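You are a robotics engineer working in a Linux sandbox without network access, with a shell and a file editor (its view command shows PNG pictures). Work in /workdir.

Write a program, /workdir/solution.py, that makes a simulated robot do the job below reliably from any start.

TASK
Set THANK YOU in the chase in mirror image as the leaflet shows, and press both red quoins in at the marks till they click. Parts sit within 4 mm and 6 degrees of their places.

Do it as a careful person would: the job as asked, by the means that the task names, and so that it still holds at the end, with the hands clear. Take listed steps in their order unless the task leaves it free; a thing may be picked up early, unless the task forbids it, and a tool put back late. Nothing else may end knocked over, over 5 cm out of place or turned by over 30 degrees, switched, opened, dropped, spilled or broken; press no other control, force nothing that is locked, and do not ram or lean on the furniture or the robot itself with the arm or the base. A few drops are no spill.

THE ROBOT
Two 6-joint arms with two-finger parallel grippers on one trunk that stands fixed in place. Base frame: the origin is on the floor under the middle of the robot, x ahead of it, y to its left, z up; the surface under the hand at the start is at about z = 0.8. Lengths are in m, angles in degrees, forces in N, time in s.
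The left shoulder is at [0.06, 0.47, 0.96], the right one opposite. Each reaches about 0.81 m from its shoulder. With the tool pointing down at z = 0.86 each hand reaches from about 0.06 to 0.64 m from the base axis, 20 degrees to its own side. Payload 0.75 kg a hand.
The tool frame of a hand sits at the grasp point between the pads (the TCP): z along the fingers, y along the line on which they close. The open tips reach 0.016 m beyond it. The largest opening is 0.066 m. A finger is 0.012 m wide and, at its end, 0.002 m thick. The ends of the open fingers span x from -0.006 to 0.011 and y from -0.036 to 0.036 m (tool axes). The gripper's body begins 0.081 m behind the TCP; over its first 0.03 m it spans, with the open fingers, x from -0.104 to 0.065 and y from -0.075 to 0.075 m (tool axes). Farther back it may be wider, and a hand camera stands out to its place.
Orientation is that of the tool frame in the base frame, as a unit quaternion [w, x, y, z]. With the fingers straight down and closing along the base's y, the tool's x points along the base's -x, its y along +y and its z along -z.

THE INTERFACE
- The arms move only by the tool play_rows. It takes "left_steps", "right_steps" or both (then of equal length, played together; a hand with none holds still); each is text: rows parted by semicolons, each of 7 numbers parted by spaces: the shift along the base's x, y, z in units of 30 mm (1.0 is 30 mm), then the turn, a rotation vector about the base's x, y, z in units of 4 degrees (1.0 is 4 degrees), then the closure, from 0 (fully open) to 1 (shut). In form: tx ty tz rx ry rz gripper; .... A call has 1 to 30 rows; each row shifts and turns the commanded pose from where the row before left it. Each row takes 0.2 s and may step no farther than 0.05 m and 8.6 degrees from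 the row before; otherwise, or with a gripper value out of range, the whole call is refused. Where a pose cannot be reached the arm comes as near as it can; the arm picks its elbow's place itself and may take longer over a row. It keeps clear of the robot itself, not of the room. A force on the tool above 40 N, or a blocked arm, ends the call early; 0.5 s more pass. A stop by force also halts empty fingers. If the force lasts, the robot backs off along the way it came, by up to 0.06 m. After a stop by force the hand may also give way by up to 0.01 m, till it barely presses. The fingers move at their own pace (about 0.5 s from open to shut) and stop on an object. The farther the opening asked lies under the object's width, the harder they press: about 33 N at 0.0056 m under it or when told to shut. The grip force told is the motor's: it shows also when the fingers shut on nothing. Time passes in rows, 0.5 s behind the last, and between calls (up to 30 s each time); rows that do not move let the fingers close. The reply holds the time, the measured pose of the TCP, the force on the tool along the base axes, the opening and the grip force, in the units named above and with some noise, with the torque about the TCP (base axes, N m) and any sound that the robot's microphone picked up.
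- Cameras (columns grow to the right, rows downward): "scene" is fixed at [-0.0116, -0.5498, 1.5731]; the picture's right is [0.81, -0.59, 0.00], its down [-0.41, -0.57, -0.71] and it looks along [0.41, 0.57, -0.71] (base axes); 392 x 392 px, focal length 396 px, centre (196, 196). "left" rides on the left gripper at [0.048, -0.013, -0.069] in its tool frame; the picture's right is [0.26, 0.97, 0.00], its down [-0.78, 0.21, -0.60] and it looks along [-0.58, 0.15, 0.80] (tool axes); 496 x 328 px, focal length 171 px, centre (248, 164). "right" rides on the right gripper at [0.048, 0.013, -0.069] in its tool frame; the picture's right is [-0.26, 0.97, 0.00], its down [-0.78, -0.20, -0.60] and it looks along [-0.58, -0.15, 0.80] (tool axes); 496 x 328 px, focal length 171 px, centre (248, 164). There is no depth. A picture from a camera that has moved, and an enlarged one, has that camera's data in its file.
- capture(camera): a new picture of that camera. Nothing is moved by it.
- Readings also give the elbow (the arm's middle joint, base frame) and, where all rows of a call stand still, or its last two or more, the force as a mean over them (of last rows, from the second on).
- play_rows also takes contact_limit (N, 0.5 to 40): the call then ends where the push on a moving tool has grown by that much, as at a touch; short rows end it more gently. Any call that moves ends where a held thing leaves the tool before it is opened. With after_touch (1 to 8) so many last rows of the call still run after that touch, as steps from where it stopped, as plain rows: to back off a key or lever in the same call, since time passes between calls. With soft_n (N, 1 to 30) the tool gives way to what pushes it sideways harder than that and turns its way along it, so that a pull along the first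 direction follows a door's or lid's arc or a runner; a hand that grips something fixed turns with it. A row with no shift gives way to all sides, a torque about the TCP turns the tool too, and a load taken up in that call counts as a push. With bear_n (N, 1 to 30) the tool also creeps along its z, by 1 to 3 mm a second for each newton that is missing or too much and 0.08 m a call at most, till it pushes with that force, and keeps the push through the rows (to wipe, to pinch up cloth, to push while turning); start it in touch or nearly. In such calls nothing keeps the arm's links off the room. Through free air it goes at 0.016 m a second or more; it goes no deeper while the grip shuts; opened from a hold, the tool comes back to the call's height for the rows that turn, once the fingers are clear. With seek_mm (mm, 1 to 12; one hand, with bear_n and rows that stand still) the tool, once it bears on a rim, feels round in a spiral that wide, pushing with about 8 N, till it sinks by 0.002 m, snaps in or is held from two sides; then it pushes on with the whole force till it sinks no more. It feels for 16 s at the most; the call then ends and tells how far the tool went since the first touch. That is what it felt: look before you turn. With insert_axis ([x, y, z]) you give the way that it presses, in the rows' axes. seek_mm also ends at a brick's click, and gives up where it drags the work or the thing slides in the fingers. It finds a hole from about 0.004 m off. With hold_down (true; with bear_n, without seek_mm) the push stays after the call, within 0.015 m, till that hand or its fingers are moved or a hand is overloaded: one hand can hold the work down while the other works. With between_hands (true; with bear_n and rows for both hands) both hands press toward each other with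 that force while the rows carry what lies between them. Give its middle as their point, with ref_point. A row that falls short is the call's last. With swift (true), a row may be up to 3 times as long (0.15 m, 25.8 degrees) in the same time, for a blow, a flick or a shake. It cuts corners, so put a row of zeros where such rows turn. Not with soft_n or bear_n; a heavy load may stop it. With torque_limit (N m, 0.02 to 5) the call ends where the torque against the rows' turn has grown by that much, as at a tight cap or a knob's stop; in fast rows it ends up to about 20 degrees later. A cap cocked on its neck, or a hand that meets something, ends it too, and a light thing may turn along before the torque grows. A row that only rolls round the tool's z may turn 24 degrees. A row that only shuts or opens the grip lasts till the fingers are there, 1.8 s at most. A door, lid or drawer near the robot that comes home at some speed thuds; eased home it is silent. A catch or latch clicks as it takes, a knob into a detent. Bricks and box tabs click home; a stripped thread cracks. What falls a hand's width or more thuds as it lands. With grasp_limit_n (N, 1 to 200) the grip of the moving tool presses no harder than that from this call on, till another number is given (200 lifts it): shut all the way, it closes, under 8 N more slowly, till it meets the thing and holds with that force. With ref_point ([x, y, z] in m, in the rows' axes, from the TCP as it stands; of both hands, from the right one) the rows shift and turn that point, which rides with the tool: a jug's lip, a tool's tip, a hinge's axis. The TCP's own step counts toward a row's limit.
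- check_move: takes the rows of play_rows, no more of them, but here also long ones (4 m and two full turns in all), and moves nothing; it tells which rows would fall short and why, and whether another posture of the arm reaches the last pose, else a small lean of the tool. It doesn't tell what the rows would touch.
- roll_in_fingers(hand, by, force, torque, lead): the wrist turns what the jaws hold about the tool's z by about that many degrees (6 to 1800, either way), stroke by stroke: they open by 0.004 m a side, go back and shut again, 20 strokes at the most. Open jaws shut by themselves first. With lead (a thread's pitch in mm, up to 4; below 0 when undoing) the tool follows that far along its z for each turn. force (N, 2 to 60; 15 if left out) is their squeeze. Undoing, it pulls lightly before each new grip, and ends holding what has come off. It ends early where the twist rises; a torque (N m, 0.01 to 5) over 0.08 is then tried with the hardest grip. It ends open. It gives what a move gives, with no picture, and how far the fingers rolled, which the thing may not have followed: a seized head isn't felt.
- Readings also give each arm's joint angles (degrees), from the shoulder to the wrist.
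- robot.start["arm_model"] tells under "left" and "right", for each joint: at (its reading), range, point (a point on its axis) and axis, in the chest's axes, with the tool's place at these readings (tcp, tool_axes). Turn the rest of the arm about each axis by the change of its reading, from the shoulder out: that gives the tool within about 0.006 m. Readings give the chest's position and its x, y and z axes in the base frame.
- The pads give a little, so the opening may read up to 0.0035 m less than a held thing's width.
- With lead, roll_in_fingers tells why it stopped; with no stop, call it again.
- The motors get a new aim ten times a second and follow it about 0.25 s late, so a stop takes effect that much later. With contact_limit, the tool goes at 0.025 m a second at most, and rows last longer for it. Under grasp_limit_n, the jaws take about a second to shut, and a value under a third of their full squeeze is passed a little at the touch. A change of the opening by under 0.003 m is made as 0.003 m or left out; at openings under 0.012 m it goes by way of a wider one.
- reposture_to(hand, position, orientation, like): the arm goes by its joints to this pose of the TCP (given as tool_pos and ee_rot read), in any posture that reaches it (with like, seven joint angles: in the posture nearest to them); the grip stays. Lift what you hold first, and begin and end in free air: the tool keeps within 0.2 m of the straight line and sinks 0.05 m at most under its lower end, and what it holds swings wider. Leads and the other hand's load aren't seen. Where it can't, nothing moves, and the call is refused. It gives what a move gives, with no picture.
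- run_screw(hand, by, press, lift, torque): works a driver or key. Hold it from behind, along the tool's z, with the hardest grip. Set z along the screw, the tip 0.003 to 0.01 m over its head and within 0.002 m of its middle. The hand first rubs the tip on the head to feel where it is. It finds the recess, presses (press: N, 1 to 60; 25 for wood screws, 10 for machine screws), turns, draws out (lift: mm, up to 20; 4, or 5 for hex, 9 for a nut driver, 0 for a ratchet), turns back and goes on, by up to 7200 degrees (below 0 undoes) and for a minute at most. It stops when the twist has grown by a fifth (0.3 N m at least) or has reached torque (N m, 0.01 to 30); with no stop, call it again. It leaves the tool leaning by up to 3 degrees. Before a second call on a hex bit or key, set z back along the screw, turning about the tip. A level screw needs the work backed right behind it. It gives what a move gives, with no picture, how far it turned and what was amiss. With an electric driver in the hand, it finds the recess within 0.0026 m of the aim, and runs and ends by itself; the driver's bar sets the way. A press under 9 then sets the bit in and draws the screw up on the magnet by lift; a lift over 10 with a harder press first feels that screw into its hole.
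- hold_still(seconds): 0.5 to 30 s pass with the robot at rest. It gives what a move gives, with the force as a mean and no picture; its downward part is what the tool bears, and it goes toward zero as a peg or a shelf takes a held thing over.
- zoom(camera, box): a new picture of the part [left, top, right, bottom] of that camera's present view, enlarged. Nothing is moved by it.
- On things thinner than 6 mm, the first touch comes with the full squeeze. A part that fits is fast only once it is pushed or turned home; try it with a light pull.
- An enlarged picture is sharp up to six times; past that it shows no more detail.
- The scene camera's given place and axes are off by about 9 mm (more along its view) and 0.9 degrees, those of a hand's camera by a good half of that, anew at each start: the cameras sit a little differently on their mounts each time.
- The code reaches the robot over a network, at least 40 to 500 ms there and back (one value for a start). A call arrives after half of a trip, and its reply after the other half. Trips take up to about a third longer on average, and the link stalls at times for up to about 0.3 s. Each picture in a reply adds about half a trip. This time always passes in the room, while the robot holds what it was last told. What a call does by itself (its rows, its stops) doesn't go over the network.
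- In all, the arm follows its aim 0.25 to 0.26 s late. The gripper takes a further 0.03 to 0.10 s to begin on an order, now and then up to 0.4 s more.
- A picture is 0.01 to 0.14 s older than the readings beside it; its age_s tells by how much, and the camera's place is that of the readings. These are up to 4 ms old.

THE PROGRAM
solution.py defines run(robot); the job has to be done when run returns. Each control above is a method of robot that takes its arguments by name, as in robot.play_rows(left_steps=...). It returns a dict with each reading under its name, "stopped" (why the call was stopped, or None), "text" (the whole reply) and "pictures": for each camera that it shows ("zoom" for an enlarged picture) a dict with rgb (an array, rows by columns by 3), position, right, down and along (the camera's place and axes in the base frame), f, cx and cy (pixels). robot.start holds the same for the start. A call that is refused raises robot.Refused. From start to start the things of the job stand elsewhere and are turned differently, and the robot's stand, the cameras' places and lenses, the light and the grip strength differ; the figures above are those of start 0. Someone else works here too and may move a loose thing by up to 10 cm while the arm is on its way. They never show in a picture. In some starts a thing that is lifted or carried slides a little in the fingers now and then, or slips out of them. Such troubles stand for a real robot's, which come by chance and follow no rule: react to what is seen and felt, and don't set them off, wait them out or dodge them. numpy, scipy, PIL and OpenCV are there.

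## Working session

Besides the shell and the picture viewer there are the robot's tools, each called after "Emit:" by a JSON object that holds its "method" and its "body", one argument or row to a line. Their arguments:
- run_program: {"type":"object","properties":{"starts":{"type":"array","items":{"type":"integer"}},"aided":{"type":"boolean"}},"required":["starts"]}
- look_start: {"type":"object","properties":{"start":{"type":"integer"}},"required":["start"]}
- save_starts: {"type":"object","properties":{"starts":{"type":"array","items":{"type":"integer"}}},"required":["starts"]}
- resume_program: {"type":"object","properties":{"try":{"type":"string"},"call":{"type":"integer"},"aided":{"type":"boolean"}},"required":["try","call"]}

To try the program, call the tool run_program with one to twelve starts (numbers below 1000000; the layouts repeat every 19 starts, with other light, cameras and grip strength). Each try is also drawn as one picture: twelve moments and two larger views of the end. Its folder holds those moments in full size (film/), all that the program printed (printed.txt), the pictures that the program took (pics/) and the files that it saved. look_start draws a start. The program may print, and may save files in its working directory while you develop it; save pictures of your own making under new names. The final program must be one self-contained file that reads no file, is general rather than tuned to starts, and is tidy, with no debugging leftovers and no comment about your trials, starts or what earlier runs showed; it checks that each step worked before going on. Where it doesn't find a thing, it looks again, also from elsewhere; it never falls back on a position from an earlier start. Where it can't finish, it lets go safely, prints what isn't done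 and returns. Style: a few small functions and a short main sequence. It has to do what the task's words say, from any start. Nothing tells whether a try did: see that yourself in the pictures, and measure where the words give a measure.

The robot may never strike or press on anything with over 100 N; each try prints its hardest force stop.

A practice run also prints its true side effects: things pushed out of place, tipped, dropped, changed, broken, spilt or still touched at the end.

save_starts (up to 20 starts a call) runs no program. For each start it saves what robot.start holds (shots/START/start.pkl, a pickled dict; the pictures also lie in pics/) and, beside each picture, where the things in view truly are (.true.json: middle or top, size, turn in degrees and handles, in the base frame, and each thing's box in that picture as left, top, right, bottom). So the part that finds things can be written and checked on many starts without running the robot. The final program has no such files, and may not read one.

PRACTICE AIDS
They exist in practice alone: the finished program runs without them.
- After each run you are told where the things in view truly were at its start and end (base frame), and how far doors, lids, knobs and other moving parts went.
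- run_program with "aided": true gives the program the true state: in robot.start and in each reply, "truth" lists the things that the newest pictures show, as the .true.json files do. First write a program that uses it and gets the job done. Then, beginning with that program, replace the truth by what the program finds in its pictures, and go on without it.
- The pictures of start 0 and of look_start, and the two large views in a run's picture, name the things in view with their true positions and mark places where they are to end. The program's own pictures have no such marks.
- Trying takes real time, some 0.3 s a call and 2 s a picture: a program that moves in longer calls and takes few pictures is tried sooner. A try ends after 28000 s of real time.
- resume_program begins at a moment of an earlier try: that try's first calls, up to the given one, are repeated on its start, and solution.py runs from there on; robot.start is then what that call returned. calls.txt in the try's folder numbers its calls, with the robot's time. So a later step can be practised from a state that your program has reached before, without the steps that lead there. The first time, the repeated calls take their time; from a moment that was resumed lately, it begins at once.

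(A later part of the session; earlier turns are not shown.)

```bash
cd /workdir; cat src/geo.py src/shapes.py src/vision.py
```

```text
import collections
import functools
import itertools

import cv2
import numpy as np
from numpy.linalg import inv, norm
from scipy.optimize import linear_sum_assignment
from scipy.spatial.transform import Rotation
from scipy.special import expit

MM, DEG = 1e-3, np.pi / 180
TABLE, MAT = 0.8, 0.808
RNG = np.random.default_rng(0)


# ---------------------------------------------------------------- poses

def frame(R=np.eye(3), p=(0, 0, 0)):
    """Pose(s) from rotation matrices and positions."""
    R, p = np.asarray(R), np.asarray(p)
    M = np.zeros(np.broadcast_shapes(R.shape[:-2], p.shape[:-1]) + (4, 4))
    M[..., :3, :3], M[..., :3, 3], M[..., 3, 3] = R, p, 1
    return M


def shift(x=0, y=0, z=0):
    return frame(p=(x, y, z))


def turn(axis, angle):
    """Pose(s) turned about "x", "y" or "z"."""
    i, j = {"x": (1, 2), "y": (2, 0), "z": (0, 1)}[axis]
    M = np.tile(np.eye(4), np.shape(angle) + (1, 1))
    M[..., i, i] = M[..., j, j] = np.cos(angle)
    M[..., j, i], M[..., i, j] = np.sin(angle), -np.sin(angle)
    return M


def twist(x):
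    """Pose(s) from a shift and a rotation vector."""
    return frame(Rotation.from_rotvec(x[..., 3:]).as_matrix(), x[..., :3])


def untwist(M):
    return np.concatenate([M[..., :3, 3], Rotation.from_matrix(M[..., :3, :3]).as_rotvec()], -1)


def apply(M, points):
    return points @ np.swapaxes(M[..., :3, :3], -1, -2) + M[..., None, :3, 3]


def corners(lo, hi):
    return np.array(list(itertools.product(*zip(lo, hi))))
from geo import *  #DEVIMPORT


# ---------------------------------------------------------------- what the things look like

def arc(x, y, radius, start, end):
    return [(x + radius * np.cos(a), y + radius * np.sin(a)) for a in np.linspace(start, end, 9) * DEG]


def mirrored(half):
    return half + [(-x, y) for x, y in half[::-1]]


def rectangle(x, y, a, b):
    return [(x - a, y - b), (x + a, y - b), (x + a, y + b), (x - a, y + b)]


GLYPHS = {  # block width and the outlines on its face, in mm
    "T": (25, [mirrored([(2.7, -15.1), (2.7, 9.7), (10.5, 9.7), (10.5, 15.1)])]),
    "H": (26, [mirrored([(5.6, -2.8), (5.6, -15.1), (11.1, -15.1), (11.1, 15.1), (5.6, 15.1), (5.6, 2.8)])]),
    "A": (28, [mirrored([(5, -9.3), (6.9, -15.1), (12.2, -15.1), (3.4, 15.1)]), [(0, 6.9), (3.5, -4), (-3.5, -4)]]),
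    "N": (27, [[(-11.6, 15.1), (-6.1, 15.1), (-6.1, -5.2), (5.5, 15.1), (11.6, 15.1),
                (11.6, -15.1), (6.1, -15.1), (6.1, 5.2), (-5.5, -15.1), (-11.6, -15.1)]]),
    "K": (26, [[(11.1, 15.1), (11.1, -15.1), (5.5, -15.1), (5.5, -5.9), (2, -1.8), (-5.1, -15.1),
                (-11.1, -15.1), (-1.7, 3), (-11.1, 15.1), (-3.9, 15.1), (5.5, 3), (5.5, 15.1)]]),
    "Y": (27, [mirrored([(2.8, -15.1), (2.8, -2.4), (11.7, 15.1), (5.6, 15.1), (0.1, 4.2)])]),
    "O": (27, [arc(0, 3.55, r, 0, 180) + arc(0, -3.55, r, 180, 360) for r in (11.6, 6.1)]),
    "U": (26, [[(-11.1, 15.1)] + arc(0, -4, 11.1, 180, 360) + [(11.1, 15.1), (5.6, 15.1)]
               + arc(0, -4, 5.6, 360, 180) + [(-5.6, 15.1)]]),
    "heart": (26, [mirrored([(0.1, -11.5)] + arc(5.5, 4.05, 5.65, -37, 168))]),
}
COLOUR_BOUNDS = {  # soft planes in the logarithms of red/green, green/blue and brightness
    "wood": [(38, -3, -1.8, -5.5), (-42, 48, 1.9, -2.7), (-4, -28, 0.3, 23)],
    "ink": [(58, -56, -4, 4.3), (-26, -40, -0.5, 16.6), (-27, 44, -0.1, 3.1)],
    "red": [(23, -26, 0.9, -3.5), (-1, 44, 2.1, 4)],
    "brown": [(64, -62, -3.9, 3.8), (-45, 21, 1.1, 12.2), (16, 42, 3.8, -4.4)],
    "pale": [(68, 10, 7, -2.1), (-40, -37, -6.1, 17.2), (-46, 50, 3.6, -2.1), (25, -31, -0.2, 6.9)],
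    "blue": [(-26, 32, 2.2, 8.3), (-1, -40, -1.5, -4.3)],
    "iron": [(30, 0, 0, 4), (-30, 0, 0, 4), (0, 25, 0, 5.5), (0, -25, 0, 5.5), (0, 0, -8, 2)],
    "table": [(40, 0, 0, -1), (-20, 20, 0, 4), (0, 15, 2, -1)],
    "paper": [(-40, -40, 0, 7), (0, 0, 10, -4)],
    "mat": [(-100, 0, 0, -1), (0, 50, 0, 1)],
    "steel": [(0, 0, 0, 0.3)],
}
COLOURS = [*COLOUR_BOUNDS, "type"]  # type is wood, ink or red


class Shape:
    """A rigid thing as boxes, with points sampled on its edges and on its faces (sizes given in mm)."""

    def __init__(self, step):
        self.step, self.boxes = step, []
        self.edges = np.zeros((0, 4, 3))  # place, direction, the normals of both faces
        self.skin = np.zeros((0, 2, 3))  # place, normal
        self.colour = np.zeros(0, int)

    def edge(self, a, b, normal, other):
        a, b = np.array(a, float), np.array(b, float)
        count = int(norm(b - a) / self.step + 0.6)
        rows = [[(a + (b - a) * (i + 0.5) / count) * MM, (b - a) / norm(b - a), normal, other] for i in range(count)]
        self.edges = np.concatenate([self.edges, np.reshape(rows, (-1, 4, 3))])

    def face(self, lo, hi, normal, colour, step):
        counts = np.maximum(np.round(abs(np.array(hi) - lo) / step), 1)
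        grid = itertools.product(*[a + (b - a) * (np.arange(n) + 0.5) / n for a, b, n in zip(lo, hi, counts)])
        rows = np.array([[np.array(p) * MM, normal] for p in grid])
        self.skin = np.concatenate([self.skin, rows])
        self.colour = np.r_[self.colour, [COLOURS.index(colour)] * len(rows)]

    def box(self, lo, hi, colour, top=1.2):
        ends, axes = np.array([lo, hi], float), np.eye(3)
        self.boxes.append(ends * MM)
        for i, a in itertools.product(range(3), (0, 1)):
            side, j = ends.copy(), (i + 1) % 3
            side[:, i] = ends[a, i]
            self.face(*side, axes[i] * (2 * a - 1), colour, self.step * (top if (i, a) == (2, 1) else 2))
            for b in (0, 1):
                side[:, j] = ends[b, j]
                self.edge(*side, axes[i] * (2 * a - 1), axes[j] * (2 * b - 1))
        return self

    def hull(self):
        return np.concatenate([corners(*box) for box in self.boxes])

    def middle(self):
        return (self.hull.min(0) + self.hull.max(0)) / 2

    def lever(self):
        """The shifts and turns that move the thing's outline by about one unit."""
        squares = self.edges[:, 0].var(0)
        return np.r_[1, 1, 1, 0.8 / np.sqrt(squares.sum() - squares)]

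    def pattern(self, outlines, z, colour):
        """Outlines drawn on the top face."""
        up, depth = (0, 0, 1), np.full(len(self.skin), -99.0)
        for outline in outlines:
            for a, b in zip(outline, outline[1:] + outline[:1]):
                self.edge((*a, z), (*b, z), up, up)
            inside = np.array([cv2.pointPolygonTest(np.float32(outline), tuple(p / MM), True) for p in self.skin[:, 0, :2]])
            depth = np.minimum(abs(depth), abs(inside)) * np.where((depth > 0) ^ (inside > 0), 1, -1)
        top = self.skin[:, 1, 2] > 0.5
        self.colour[top & (depth > 0)], self.skin[top, 0, 2] = COLOURS.index(colour), z * MM
        plain = ~top | (abs(depth) > 0.9)
        self.skin, self.colour = self.skin[plain], self.colour[plain]
        return self


BODY, FLOOR = 20.5, 8


def solid(length, width, height, colour, step, top=1.2):
    return Shape(step).box((-length / 2, -width / 2, 0), (length / 2, width / 2, height), colour, top)


def chase_shape():
    shape, up = Shape(7), (0, 0, 1)
    for lo, hi in [((-92, -89.5), (92, -77.5)), ((-92, 77.5), (92, 89.5)),
                   ((-92, -77.5), (-80, 77.5)), ((80, -77.5), (92, 77.5))]:
        shape.boxes.append(np.array([(*lo, 0), (*hi, 18)]) * MM)
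        shape.face((*lo, 18), (*hi, 18), up, "iron", 6)
    shape.boxes.append(np.array([(-80, -77.5, 0), (80, 77.5, FLOOR)]) * MM)
    for x in (-34, 34):
        shape.face((x - 20, -85.5, 18), (x + 20, -81.5, 18), up, "iron", 2.7)
    shape.pattern([rectangle(x, -83.5, 20, 3) for x in (-34, 34)], 18, "red")
    for outline, foot, way in [(rectangle(0, 0, 92, 89.5), 0, 1), (rectangle(0, 0, 80, 77.5), FLOOR, -1)]:
        for a, b in zip(np.array(outline), np.roll(outline, -1, 0)):
            out = way * np.cross([*(b - a), 0], up) / norm(b - a)
            shape.edge((*a, 18), (*b, 18), up, up)
            shape.edge((*a, foot), (*b, foot), out, out)
            for z, normal in [(0, 4 * out), (18, -4 * out)] * (way > 0):  # the table beside the frame
                shape.face((*a, z) + 3 * out, (*b, z) + 3 * out, normal, "table", 5)
    return shape


def leaflet_shape():
    """The lower part of the leaflet's face, with its foot along x."""
    shape, up = Shape(8), (0, 0, 1)
    shape.boxes.append(np.array([(-225, 0, -120), (225, 300, 0)]) * MM)
    shape.face((-205, 2, 0), (205, 26, 0), up, "paper", 12)
    shape.face((-205, -7, 4), (205, -7, 4), up, "table", 12)
    for a, b in [((-210, 0), (210, 0)), ((-210, 0), (-210, 90)), ((210, 0), (210, 90))]:
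        shape.edge((*a, 0), (*b, 0), up, up)
    return shape


def fingers_shape():
    """The outline of the open fingers as their camera sees it, in the tool's axes."""
    shape, seen = Shape(3), (0.45, 0, -0.9)
    for side in (-1, 1):
        for ends in [((8.5, 35.3, 15), (14.3, 48.5, -14)), ((7.4, 33.2, 16), (-0.4, 33.2, 16)), ((-1.8, 33.3, 15), (-12, 36, -14))]:
            shape.edge(*np.multiply(ends, (1, side, 1)), seen, seen)
        shape.face((0, side * 34, -10), (7, side * 34, 13), seen, "iron", 3)
    shape.boxes.append(np.array([(-12, -48, -14), (14, 48, 16)]) * MM)
    return shape


SHAPES = {name: solid(width, 34, BODY, "wood", 3, 0.9).pattern(outlines, 22.5, "red" if name == "heart" else "ink")
          for name, (width, outlines) in GLYPHS.items()}
SHAPES.update(
    side=solid(154, 13, 18, "brown", 4.5), spacer=solid(132, 10, 18, "pale", 4.5), blue=solid(132, 13, 18, "blue", 4.5),
    border=solid(132, 13, BODY, "wood", 4.5, 0.6).pattern(
        [[(x - 4.8, 0), (x, -4.8), (x + 4.8, 0), (x, 4.8)] for x in range(-60, 61, 12)], 22.3, "ink"),
    quoin=solid(50, 14.5, 15.3, "steel", 3).box((-14.7, -5.4, 15.3), (14.7, 5.4, 34.3), "red"),
    block=solid(26.5, 34, 21, "type", 3), stick=solid(132, 13, 21, "type", 4.5),
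    chase=chase_shape(), leaflet=leaflet_shape(), fingers=fingers_shape())
from shapes import *  #DEVIMPORT


# ---------------------------------------------------------------- matching shapes to pictures

def ramp(x, zero, one):
    return np.clip((x - zero) / (one - zero), 0, 1)


def colour_maps(log):
    """How well each pixel fits each of COLOURS, from -1 to 1."""
    red, green, blue = np.moveaxis(log, -1, 0)
    tones = np.stack([red - green, green - blue, green - 4.5, np.ones_like(red)])
    maps = [expit(np.tensordot(np.float32(planes), tones, 1)).prod(0) for planes in COLOUR_BOUNDS.values()]
    return np.stack(maps + [np.max(maps[:3], 0)], -1) * 2 - 1


def hidden(eye, points, boxes, margin=0.3 * MM):
    """Which points have one of the boxes between them and the eye."""
    ray = points - eye
    ray[abs(ray) < 1e-9] = 1e-9
    ends = (np.array(boxes)[:, :, None] + [[[margin]], [[-margin]]] - eye) / ray
    enter, leave = ends.min(1).max(-1), ends.max(1).min(-1)
    return ((enter < leave) & (enter < 1) & (leave > 0)).any(0)


class View:
    """A picture, its camera's pose and the evidence for edges and colours in it."""

    def __init__(self, picture, camera, free=None, balance=0):
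        self.camera, self.f = camera, picture["f"]
        self.rgb = picture["rgb"]  #DEV
        self.centre = np.array([picture["cx"], picture["cy"]]) - 0.5
        self.log = np.log(cv2.GaussianBlur(np.float32(picture["rgb"]), (0, 0), 0.8) + 12) - np.float32(balance)
        self.free = np.ones(self.log.shape[:2], np.float32) if free is None else free
        self.blurred = {}

    def evidence(self, blur):
        """Per pixel: the edges' doubled angle as a vector, whether the view is free, and the colours."""
        level = round(2 * np.log2(max(blur, 0.7)))
        if None not in self.blurred:
            dx, dy = (cv2.Sobel(self.log, cv2.CV_32F, *d) / 8 for d in ((1, 0), (0, 1)))
            xx, xy, yy = (dx * dx).mean(2), (dx * dy).mean(2), (dy * dy).mean(2)
            peak = cv2.dilate(xx + yy, np.ones((3, 3))) + 0.015 ** 2
            maps = np.dstack([(yy - xx) / peak, -2 * xy / peak, np.ones_like(xx), colour_maps(self.log)])
            self.blurred[None] = maps * self.free[..., None]
        if level not in self.blurred:
            sigma = 2 ** (level / 2)
            maps = cv2.GaussianBlur(self.blurred[None], (0, 0), sigma)
            maps[..., :2] *= np.hypot(1, sigma / 1.1)
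            maps[..., :2] /= np.maximum(norm(maps[..., :2], axis=2, keepdims=True), 1)
            self.blurred[level] = np.pad(maps, ((1, 1), (1, 1), (0, 0)))
        return self.blurred[level]

    def pixels(self, points):
        return self.f * points[..., :2] / np.maximum(points[..., 2:], MM) + self.centre

    def project(self, poses, points):
        """Columns, rows and depths of the points for each pose."""
        K = np.array([[self.f, 0, self.centre[0]], [0, self.f, self.centre[1]], [0, 0, 1]])
        P = np.float32(K @ (inv(self.camera) @ poses)[:, :3]).reshape(-1, 4)
        u, v, depth = (P @ np.float32(np.c_[points, np.ones(len(points))].T)).reshape(len(poses), 3, -1).swapaxes(0, 1)
        depth = np.maximum(depth, np.float32(MM))
        return u / depth, v / depth, depth

    def facing(self, poses, points, normals):
        """The cosine between each normal and the way to the camera."""
        eye = np.float32(np.einsum("kij,ki->kj", poses[:, :3, :3], self.camera[:3, 3] - poses[:, :3, 3]))
        return (eye @ np.float32(normals.T) - np.float32((points * normals).sum(1))) / norm(eye, axis=1, keepdims=True)

    def score(self, shape, poses, blur, every=1):
        """For each pose: the summed evidence of edges, the edges in view, and the same for colours."""
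        maps = self.evidence(blur * self.f / np.median(norm(poses[:, :3, 3] - self.camera[:3, 3], axis=1)))
        height, width, depth = maps.shape
        flat = maps.ravel()

        def index(u, v):
            return (np.int32(np.clip(v + 1.5, 0, height - 1)) * width + np.int32(np.clip(u + 1.5, 0, width - 1))) * depth

        P, D, A, B = shape.edges[::every].swapaxes(0, 1)
        (u, v, z), (u2, v2, _) = self.project(poses, P), self.project(poses, P + D * MM)
        du, dv, at = u2 - u, v2 - v, index(u, v)
        length = np.sqrt(du * du + dv * dv) + 1e-6
        a, b = self.facing(poses, P, A), self.facing(poses, P, B)
        weight = np.minimum(length * z / (self.f * MM), 1) * (np.maximum(a, b) > 0)
        weight *= np.where(np.minimum(a, b) > 0, np.minimum(np.minimum(a, b) * 4, 1), 1)
        along = (flat[at] * (du * du - dv * dv) + flat[at + 1] * 2 * du * dv) / length ** 2
        S, N = shape.skin[::every].swapaxes(0, 1)
        spot, area = index(*self.project(poses, S)[:2]), np.clip(self.facing(poses, S, N), 0, 1)
        return every * np.array([(weight * along).sum(1), (weight * flat[at + 2]).sum(1),
                                 (area * flat[spot + 3 + shape.colour[::every]]).sum(1), (area * flat[spot + 2]).sum(1)])

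    def sample(self, image, uv):
        uv = np.float32(uv)
        return cv2.remap(image, uv[..., 0], uv[..., 1], cv2.INTER_LINEAR, borderMode=cv2.BORDER_CONSTANT)

    def nearest_edges(self, uv, normal, reach):
        """How far along each normal the picture has an edge, and how strong it is."""
        steps = np.arange(-reach - 1, reach + 1.01, 0.5)
        line = uv[:, None] + steps[:, None] * normal[:, None]
        sideways = normal[:, None, ::-1] * [1, -1]
        profile = sum(self.sample(self.log, line + k * sideways) for k in (-1.5, 0, 1.5)) / 3
        slope = norm(profile[:, 2:] - profile[:, :-2], axis=2) * (self.sample(self.free, line)[:, 1:-1] > 0.99)
        before, here, after, steps = slope[:, :-2], slope[:, 1:-1], slope[:, 2:], steps[2:-2]
        worth = (here >= before) * (here > after) * np.minimum(here, 0.12) * np.exp(-(steps / reach) ** 2)
        best = np.arange(len(uv)), worth.argmax(1)
        bend = np.minimum(before[best] - 2 * here[best] + after[best], -1e-6)
        return steps[best[1]] + 0.25 * (before[best] - after[best]) / bend, here[best] * (worth[best] > 0)

    def matches(self, shape, pose, reach):
        """The shape's visible edge points with the picture's lines near them, as rows of linear equations."""
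        M = inv(self.camera) @ pose
        eye, (P, D, A, B) = inv(M)[:3, 3], shape.edges.swapaxes(0, 1)
        a, b = (((eye - P) * N).sum(1) / norm(eye - P, axis=1) for N in (A, B))
        ok = (np.maximum(a, b) > 0) & (abs(np.minimum(a, b)) > 0.1) & (apply(M, P)[:, 2] > 0.02)
        ok[np.argmax(a)] = True
        P, D = P[ok], D[ok]
        seen = apply(M, P)
        uv, scale = self.pixels(seen), self.f / max(np.median(seen[:, 2]), 0.02)
        normal = (self.pixels(apply(M, P + D * MM)) - uv)[:, ::-1] * [1, -1]
        normal /= norm(normal, axis=1, keepdims=True) + 1e-9
        reach = np.clip(round(reach * scale), 2, 12)
        error, strength = self.nearest_edges(uv, normal, reach)
        slope = np.c_[normal, -(normal * (uv - self.centre)).sum(1) / self.f] * self.f / np.maximum(seen[:, 2:], MM)
        slope, noise = slope @ M[:3, :3], max(1, self.f / 300)
        return np.c_[slope, np.cross(P, slope), error, ramp(strength, 0.015, 0.05) / noise ** 2, np.full(len(P), reach / 3)]


def merit(views, shape, poses, blur, every=1):
    edge, edges, colour, skin = sum(view.score(shape, poses, blur, every) for view in views)
    return edge - 0.25 * edges + 0.5 * (colour - 0.15 * skin)


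def jiggled(shape, poses, spread, count):
    """Random poses round each of the given ones, which come first."""
    x = RNG.normal(size=(len(poses), count, 6)) * spread * (np.arange(count) > 0)[:, None]
    return poses[:, None] @ shift(*shape.middle) @ twist(x.reshape(-1, 6)).reshape(-1, count, 4, 4) @ shift(*-shape.middle)


def climb(views, shape, poses, blurs, count=40, every=3, free=1, cost=lambda poses: 0):
    """Random search from each pose, coarse to fine."""
    for blur in np.array(blurs) * MM:
        tries = jiggled(shape, poses, 0.7 * blur * shape.lever * free, count)
        flat = tries.reshape(-1, 4, 4)
        merits = np.concatenate([merit(views, shape, part, blur, every) - cost(part) for part in np.array_split(flat, len(flat) // 1000 + 1)])
        merits = merits.reshape(-1, count)
        poses = tries[np.arange(len(poses)), merits.argmax(1)]
    return poses, merits.max(1)


def refine(views, shape, pose, sigma, reaches=(2, 1.5, 1)):
    """The pose that fits the edges best, held to the given one by sigma, and how firmly the edges fix it."""
    start, prior = pose, np.diag(np.asarray(sigma) ** -2.0)
    for reach in reaches:
        rows = np.concatenate([view.matches(shape, pose, reach * MM) for view in views])
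        J, (error, trust, scale), x = rows[:, :6], rows[:, 6:].T, np.zeros(6)
        for _ in range(5):
            weighted = J.T * trust / (1 + ((error - J @ x) / scale) ** 2) ** 2
            x = np.linalg.solve(weighted @ J + prior, weighted @ error - prior @ untwist(inv(start) @ pose))
        pose = pose @ twist(x)
    return pose, weighted @ J
```

```bash
cd /workdir; cat src/find.py src/arm.py
```

```text
from vision import *  #DEVIMPORT


# ---------------------------------------------------------------- finding loose parts

class Thing:
    """Something on the table; its readings hold a (merit, pose) for each kind that it might be."""

    def __init__(self, kind, pose, readings=None):
        self.kind, self.pose, self.readings = kind, pose, readings

    @property
    def shape(self):
        return SHAPES[self.kind]

    @property
    def middle(self):
        return middles(self.shape, self.pose)


QUARTERS = frame(Rotation.create_group("O").as_matrix())


def lowest(shape, poses):
    return apply(poses, shape.hull)[..., 2].min(-1)


def middles(shape, poses):
    return apply(poses, shape.middle[None])[..., 0, :]


def seated(shape, poses, height):
    poses = poses.copy()
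    poses[..., 2, 3] += height - lowest(shape, poses)
    return poses


def distinct(shape, poses, merits, count, apart):
    """The best poses that stand apart from each other."""
    order, places, kept = np.argsort(-merits)[:2000], middles(shape, poses), []
    while len(order) and len(kept) < count:
        kept.append(order[0])
        order = order[norm(((places[order] - places[order[0]]) @ poses[order[0], :3, :3]) / apart, axis=1) > 1]
    return poses[kept]


def oddness(shape, poses):
    """The price of poses in which a part leans, floats, is sunk in the table or stands on its face."""
    afloat = np.maximum(abs(lowest(shape, poses) - 0.804) / MM - 6, 0)
    leaning = np.minimum((1 - abs(poses[:, 2, :3]).max(1)) / 0.004, 1)
    return 3 * afloat ** 2 + 8 * leaning + 200 * (poses[:, 2, 2] < -0.4)


def levelled(shape, poses):
    """The poses turned about the part's middle to lie flat on their lowest face."""
    R = poses[:, :3, :3]
    axis = R[np.arange(len(R)), :, abs(R[:, 2]).argmax(1)]
    spin = np.cross(axis * np.sign(axis[:, 2:]), (0, 0, 1))
    spin *= (np.arccos(abs(axis[:, 2]).clip(0, 1)) / (norm(spin, axis=1) + 1e-9))[:, None]
    return frame(Rotation.from_rotvec(spin).as_matrix() @ R, middles(shape, poses)) @ shift(*-shape.middle)


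def hunt(views, shape, poses, count, cost=oddness):
    """Whittles many guesses down to the best few, improving them on the way."""
    for blur, every, tries, keep in [(2.8, 5, 1, 60), (2.8, 5, 12, 20), (2, 4, 20, 8), (2, 3, 30, 4), (1.4, 2, 40, 2), (1, 2, 40, 1)]:
        poses, merits = climb(views, shape, poses, [blur], tries, every, cost=lambda poses: cost(shape, poses))
        poses, merits = poses[np.argsort(-merits)], -np.sort(-merits)
        cells, seen = np.round(middles(shape, poses[:20000])[:, :2] / 0.02), collections.Counter()
        ranks = np.array([seen.update([cell]) or seen[cell] for cell in map(tuple, cells)])
        poses = poses[np.flatnonzero(ranks <= keep * (1 if count > 2 else 99))[:keep * count]]
    return np.array([refine(views, shape, pose, 3 * MM * shape.lever)[0] for pose in poses])


def resting(shape, spots, count):
    """Random poses of a part that stands, lies or leans over one of the spots."""
    rests = QUARTERS[(abs(QUARTERS[:, 2, :3]) @ np.ptp(shape.hull, axis=0) < 0.04) & (QUARTERS[:, 2, 2] > -0.5)]
    odds = 1 + 3 * rests[:, 2, 2].round()
    poses = turn("z", RNG.uniform(0, 2 * np.pi, count)) @ RNG.choice(rests, count, p=odds / odds.sum()) @ shift(*-shape.middle)
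    poses = jiggled(shape, poses, RNG.uniform(0, 3 * MM, (count, 1, 1)) * shape.lever * (RNG.random((count, 1, 1)) < 0.6), 2)[:, 1]
    poses[:, :2, 3] += RNG.choice(spots, count) + RNG.uniform(-2 * MM, 2 * MM, (count, 2))
    return seated(shape, poses, RNG.uniform(TABLE, MAT + MM, count))


def colour_share(views, colour, points):
    """In what share of the views each point shows that colour."""
    shown, seen = sum(view.sample(view.evidence(3)[1:-1, 1:-1, [3 + COLOURS.index(colour), 2]],
                                  view.pixels(apply(inv(view.camera), points))[None])[0] for view in views).T
    return (shown + seen) / (2 * seen + 0.6)


def support(views, shape, pose, blur=MM):
    """Which share of the shape's edges in view the pictures show, how well the colours fit, and the edges in view."""
    edge, edges, colour, skin = sum(view.score(shape, pose[None], blur) for view in views)[:, 0]
    return edge / (edges + 5), colour / (skin + 5), edges


def seeing(views, shape, pose):
    return [view for view in views if view.score(shape, pose[None], 2 * MM, 3)[1, 0] > 5] or views


def reread(views, kinds, shape, pose):
    """A found thing read as each of the kinds, with any of its faces up."""
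    views, readings = seeing(views, shape, pose), {}
    sites = np.r_[pose[None], levelled(shape, pose[None])]
    if np.ptp(shape.hull[:, 0]) > 0.1:
        sites = (sites[:, None] @ frame(p=np.outer(range(-12, 13, 6), (MM, 0, 0)))).reshape(-1, 4, 4)
    for kind in kinds:
        new = SHAPES[kind]
        cost = functools.partial(oddness, new)
        poses = (sites[:, None] @ shift(*shape.middle) @ QUARTERS @ shift(*-new.middle)).reshape(-1, 4, 4)
        poses = poses[np.argsort(cost(poses) - merit(views, new, poses, 2.8 * MM, 2))[:max(12, 60 // len(kinds))]]
        poses, merits = climb(views, new, poses, (2, 2, 1.4), 20, 2, cost=cost)
        poses = climb(views, new, poses[np.argsort(-merits)[:max(2, 8 // len(kinds))]], (1.4, 1, 1), 50, 1, cost=cost)[0]
        poses = np.array([refine(views, new, pose, 3 * MM * new.lever)[0] for pose in poses])
        merits = merit(views, new, poses, MM) - cost(poses)
        readings[kind] = merits.max(), poses[merits.argmax()]
    kind = max(readings, key=lambda kind: readings[kind][0])
    return Thing(kind, readings[kind][1], readings)


def distances(points, boxes):
    """From each point to the nearest box; below zero inside."""
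    nearest = np.inf
    for lo, hi in boxes:
        out = np.maximum(lo - points, points - hi)
        nearest = np.minimum(nearest, norm(out.clip(0), axis=-1) + out.max(-1).clip(None, 0))
    return nearest


def overlap(thing, other):
    core = (thing.shape.skin[:, 0] + thing.shape.middle) / 2
    return (distances(apply(inv(other.pose) @ thing.pose, np.r_[core, thing.shape.skin[:, 0]]), other.shape.boxes) < -MM).mean() > 0.04


def assign(things, wanted):
    """Gives out the wanted kinds among the things so that their readings fit best."""
    merits = np.array([[max(thing.readings.get(kind, [0])[0], 0) for kind in wanted] for thing in things]).reshape(-1, len(wanted))
    chosen = [(things[i], wanted[j]) for i, j in zip(*linear_sum_assignment(-merits)) if merits[i, j] > 0]
    for thing, kind in chosen:
        thing.kind, thing.pose = kind, thing.readings[kind][1]
    return [thing for thing, _ in chosen]


def find_parts(views, wanted, lo, hi, known):
    """The wanted kinds of parts that the views show between lo and hi, beside the known things."""
    grid = np.mgrid[lo[0]:hi[0]:4 * MM, lo[1]:hi[1]:4 * MM, 0.818:0.819].reshape(3, -1).T
    for thing in known:
        grid = grid[distances(apply(inv(thing.pose), grid), thing.shape.boxes) > 3 * MM]
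    things, families = [], collections.defaultdict(list)
    for kind in wanted:
        families["block" if kind in GLYPHS else "stick" if kind == "border" else kind].append(kind)
    for family, kinds in families.items():
        shape, count = SHAPES[family], int(1.4 * len(kinds) + 3)
        shares = colour_share(views, "red" if family == "quoin" else COLOURS[shape.colour[0]], grid)
        spots = grid[np.argsort(-shares)[:400 + 110 * len(kinds)], :2]
        poses = hunt(views, shape, resting(shape, spots, 60000), 3 * count)
        merits = merit(views, shape, poses, MM) - oddness(shape, poses)
        things += [reread(views, sorted(set(kinds)), shape, pose) for pose in distinct(shape, poses, merits, count, np.ptp(shape.hull, axis=0) * 0.4)]
    found = []
    for thing in sorted(things, key=lambda thing: -thing.readings[thing.kind][0]):
        edges, colours, _ = support(views, thing.shape, thing.pose)
        if edges > 0.28 and colours > -0.1 and not any(overlap(thing, other) for other in known + found):
            found.append(thing)
    return assign(found, wanted)
from find import *  #DEVIMPORT


# ---------------------------------------------------------------- the arms

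SHOULDERS = {"left": np.array([0.06, 0.47, 0.96]), "right": np.array([0.06, -0.47, 0.96])}
UPPER, BEND, FOREARM, HAND = np.hypot(0.06, 0.3), np.arctan2(0.06, 0.3), 0.3, 0.2
SLACK = np.array([0.12, 0.9, 0.35, 0.13, 0.15, 0.18]) * DEG  # how far friction holds each joint behind its aim
OPEN, TIP = 66 * MM, np.array([3.5, 0, 16]) * MM
FINGER = [(16, -1.4, 8.4, 2), (1, -6.7, 11.4, 8.8), (-14, -12, 14.4, 15.5), (-39, -19, 19, 26), (-55, -22, 27, 30)]  # z, x, x, y
WIDE, NEAR = [0, 0, 496, 328], [93, 0, 403, 205]  # boxes of a hand camera's picture


def forward(q, shoulder):
    q = np.moveaxis(q, -1, 0)
    return (shift(*shoulder) @ turn("z", q[0]) @ turn("y", q[1]) @ shift(0.06, 0, 0.3) @ turn("y", q[2]) @ shift(z=FOREARM)
            @ turn("z", q[3]) @ turn("y", q[4]) @ turn("z", q[5]) @ shift(z=HAND))


def backward(M, shoulder):
    """Joint angles for tool poses; a pose out of reach gives a straight elbow."""
    x, y, z = np.moveaxis(M[..., :3, 3] - HAND * M[..., :3, 2] - shoulder, -1, 0)
    waist = np.arctan2(y, x)
    elbow = np.arccos(np.clip((x * x + y * y + z * z - UPPER ** 2 - FOREARM ** 2) / (2 * UPPER * FOREARM), -1, 1))
    pitch = np.arctan2(np.hypot(x, y), z) - np.arctan2(FOREARM * np.sin(elbow), UPPER + FOREARM * np.cos(elbow))
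    W = turn("y", -pitch - elbow) @ turn("z", -waist) @ M
    return np.stack([waist, pitch - BEND, elbow + BEND, np.arctan2(W[..., 1, 2], W[..., 0, 2]),
                     np.arccos(np.clip(W[..., 2, 2], -1, 1)), np.arctan2(W[..., 2, 1], -W[..., 2, 0])], -1)


def sag(q):
    """How far gravity holds each joint off its aim."""
    forearm = turn("y", q[1] + q[2]) @ turn("z", q[3])
    hand = (forearm @ turn("y", q[4]))[:3, 2]
    return DEG * np.array([0, -1.2 * np.sin(q[1]) - 0.43 * forearm[0, 2], -0.44 * forearm[0, 2] - 0.58 * hand[0],
                           0.4 * np.cross(forearm[:3, 2], hand)[2], 0.22 * np.cross(forearm[:3, 1], hand)[2], 0])


def camera_of(picture):
    axes = np.array([picture["right"], picture["down"], picture["along"]]).T
    return frame(Rotation.from_matrix(axes).as_matrix(), picture["position"])


class Arm:
    """One arm with its hand and camera. Poses given to it and by it are true ones, as far as it is calibrated."""

    def __init__(self, robot, name):
        self.robot, self.name, self.shoulder = robot, name, SHOULDERS[name]
        self.errors = np.zeros(12)  # of the joints' readings and of the camera's mount
        self.moves, self.balance, self.opening, self.held = 0, np.zeros(3), OPEN, None
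        self.aim = self.read(robot.start)
        self.given_mount = inv(self.aim) @ camera_of(robot.start["pictures"][name])

    def read(self, reply):
        w, x, y, z = reply[self.name + "_ee_rot"]
        tool = frame(Rotation.from_quat([x, y, z, w]).as_matrix(), reply[self.name + "_tool_pos"])
        self.q, self.width = backward(tool, self.shoulder), reply[self.name + "_width"]
        return tool

    @property
    def pose(self):
        return forward(self.q + self.errors[:6], self.shoulder)

    @property
    def mount(self):
        return self.given_mount @ twist(self.errors[6:])

    def joints(self, poses):
        return backward(poses, self.shoulder) - self.errors[:6]

    def strain(self, poses):
        """0 for an easy pose, 1 at the limit of what the arm can reach."""
        q = np.moveaxis(self.joints(poses), -1, 0) / DEG
        limits = [(abs(q[0]) - 70) / 30, (q[1] - 50) / 17, (-q[1] - 15) / 20, (65 - q[2]) / 26, (q[2] - 125) / 20,
                  (abs(q[3]) - 60) / 50, (q[4] - 105) / 16, (35 - q[4]) / 20, (abs(q[5]) - 150) / 17]
        return np.max(limits, 0).clip(0)

    def play(self, aims):
        """Sends the joints through the aims; tells whether all of it ran."""
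        rows, ok = [], True
        for pose in forward(np.array(aims), self.shoulder):
            move, spin = pose[:3, 3] - self.aim[:3, 3], untwist(pose @ inv(self.aim))[3:] / DEG
            count = int(max(norm(move) / 0.049, norm(spin) / 8.5)) + 1
            row = [*move / count / 0.03, *spin / count / 4, np.clip(1 - self.opening / OPEN, 0, 1)]
            rows, self.aim = rows + [" ".join(f"{x:.6f}" for x in row)] * count, pose
        while rows and ok:
            self.reply = self.robot.play_rows(**{self.name + "_steps": ";".join(rows[:30])})
            rows, tool = rows[30:], self.read(self.reply)
            ok = not self.reply["stopped"] and "out of reach" not in self.reply["text"]
        if not ok:
            note("stopped", self.name, self.reply["text"])  #DEV
            self.aim, self.moves = tool, 0
        return ok

    def move(self, *poses, pace=0.04, touch=False):
        """Goes through the poses at pace (m a row), leading each joint by its sag and friction."""
        aims, q = [], self.q
        for pose in poses:
            step = self.joints(pose) - q
            length = max(norm(pose[:3, 3] - forward(q + self.errors[:6], self.shoulder)[:3, 3]),
                         0.3 * norm(untwist(inv(forward(q + self.errors[:6], self.shoulder)) @ pose)[3:]), 0.2 * abs(step).max())
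            count, lead = int(length / pace) + 2, SLACK * np.sign(step) * (abs(step) > 0.03 * DEG)
            shares = np.minimum(np.arange(1, count + 1) / (count - 0.7), 1)
            aims += [q + 0.7 * lead] * (pace < 0.02) + [q + lead + share * step for share in shares]
            q = q + step
        ok = self.play([aim + sag(aim) for aim in aims + [aims[-1], q]])
        record("move", arm=self.name, goal=q, q=self.q, aim=q + sag(q), touch=touch, step=step, rows=len(aims))  #DEV
        if ok and not touch:  # the rows are relative: learn where the command truly stands
            self.moves += 1
            self.aim = forward(q + sag(q) + (self.q - q) * max(1 / self.moves, 0.3) * (lead != 0), self.shoulder)
        return ok

    def grip(self, opening):
        self.opening = opening
        self.play([backward(self.aim, self.shoulder)])

    def picture(self, box=NEAR):
        if box is WIDE:
            return self.robot.capture(camera=self.name)["pictures"][self.name]
        return self.robot.zoom(camera=self.name, box=box)["pictures"]["zoom"]

    def angles(self, picture):
        return backward(camera_of(picture) @ inv(self.given_mount), self.shoulder)

    def view(self, picture, margin=2 * MM):
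        """The picture with its true camera, and with the fingers masked."""
        view = View(picture, forward(self.angles(picture) + self.errors[:6], self.shoulder) @ self.mount, None, self.balance)
        for side, pair in itertools.product((-1, 1), zip(FINGER, FINGER[1:] + [(-75, -22, 27, 30)])):
            points = np.concatenate([corners((a, 0, z), (b, y, z)) for z, a, b, y in pair]) * MM + (0, self.width / 2, 0)
            points = (points * (1, side, 1))[:, None] + corners([-margin] * 3, [margin] * 3)
            outline = np.clip(view.pixels(apply(inv(self.mount), points.reshape(-1, 3))), -9999, 9999)
            cv2.fillConvexPoly(view.free, cv2.convexHull(np.int32(outline)), 0)
        return view

    def look(self, box=NEAR):
        picture = self.picture(box)
        record("look", arm=self.name, picture=picture, errors=self.errors, mount=self.given_mount, width=self.width, balance=self.balance)  #DEV
        return self.view(picture)
```

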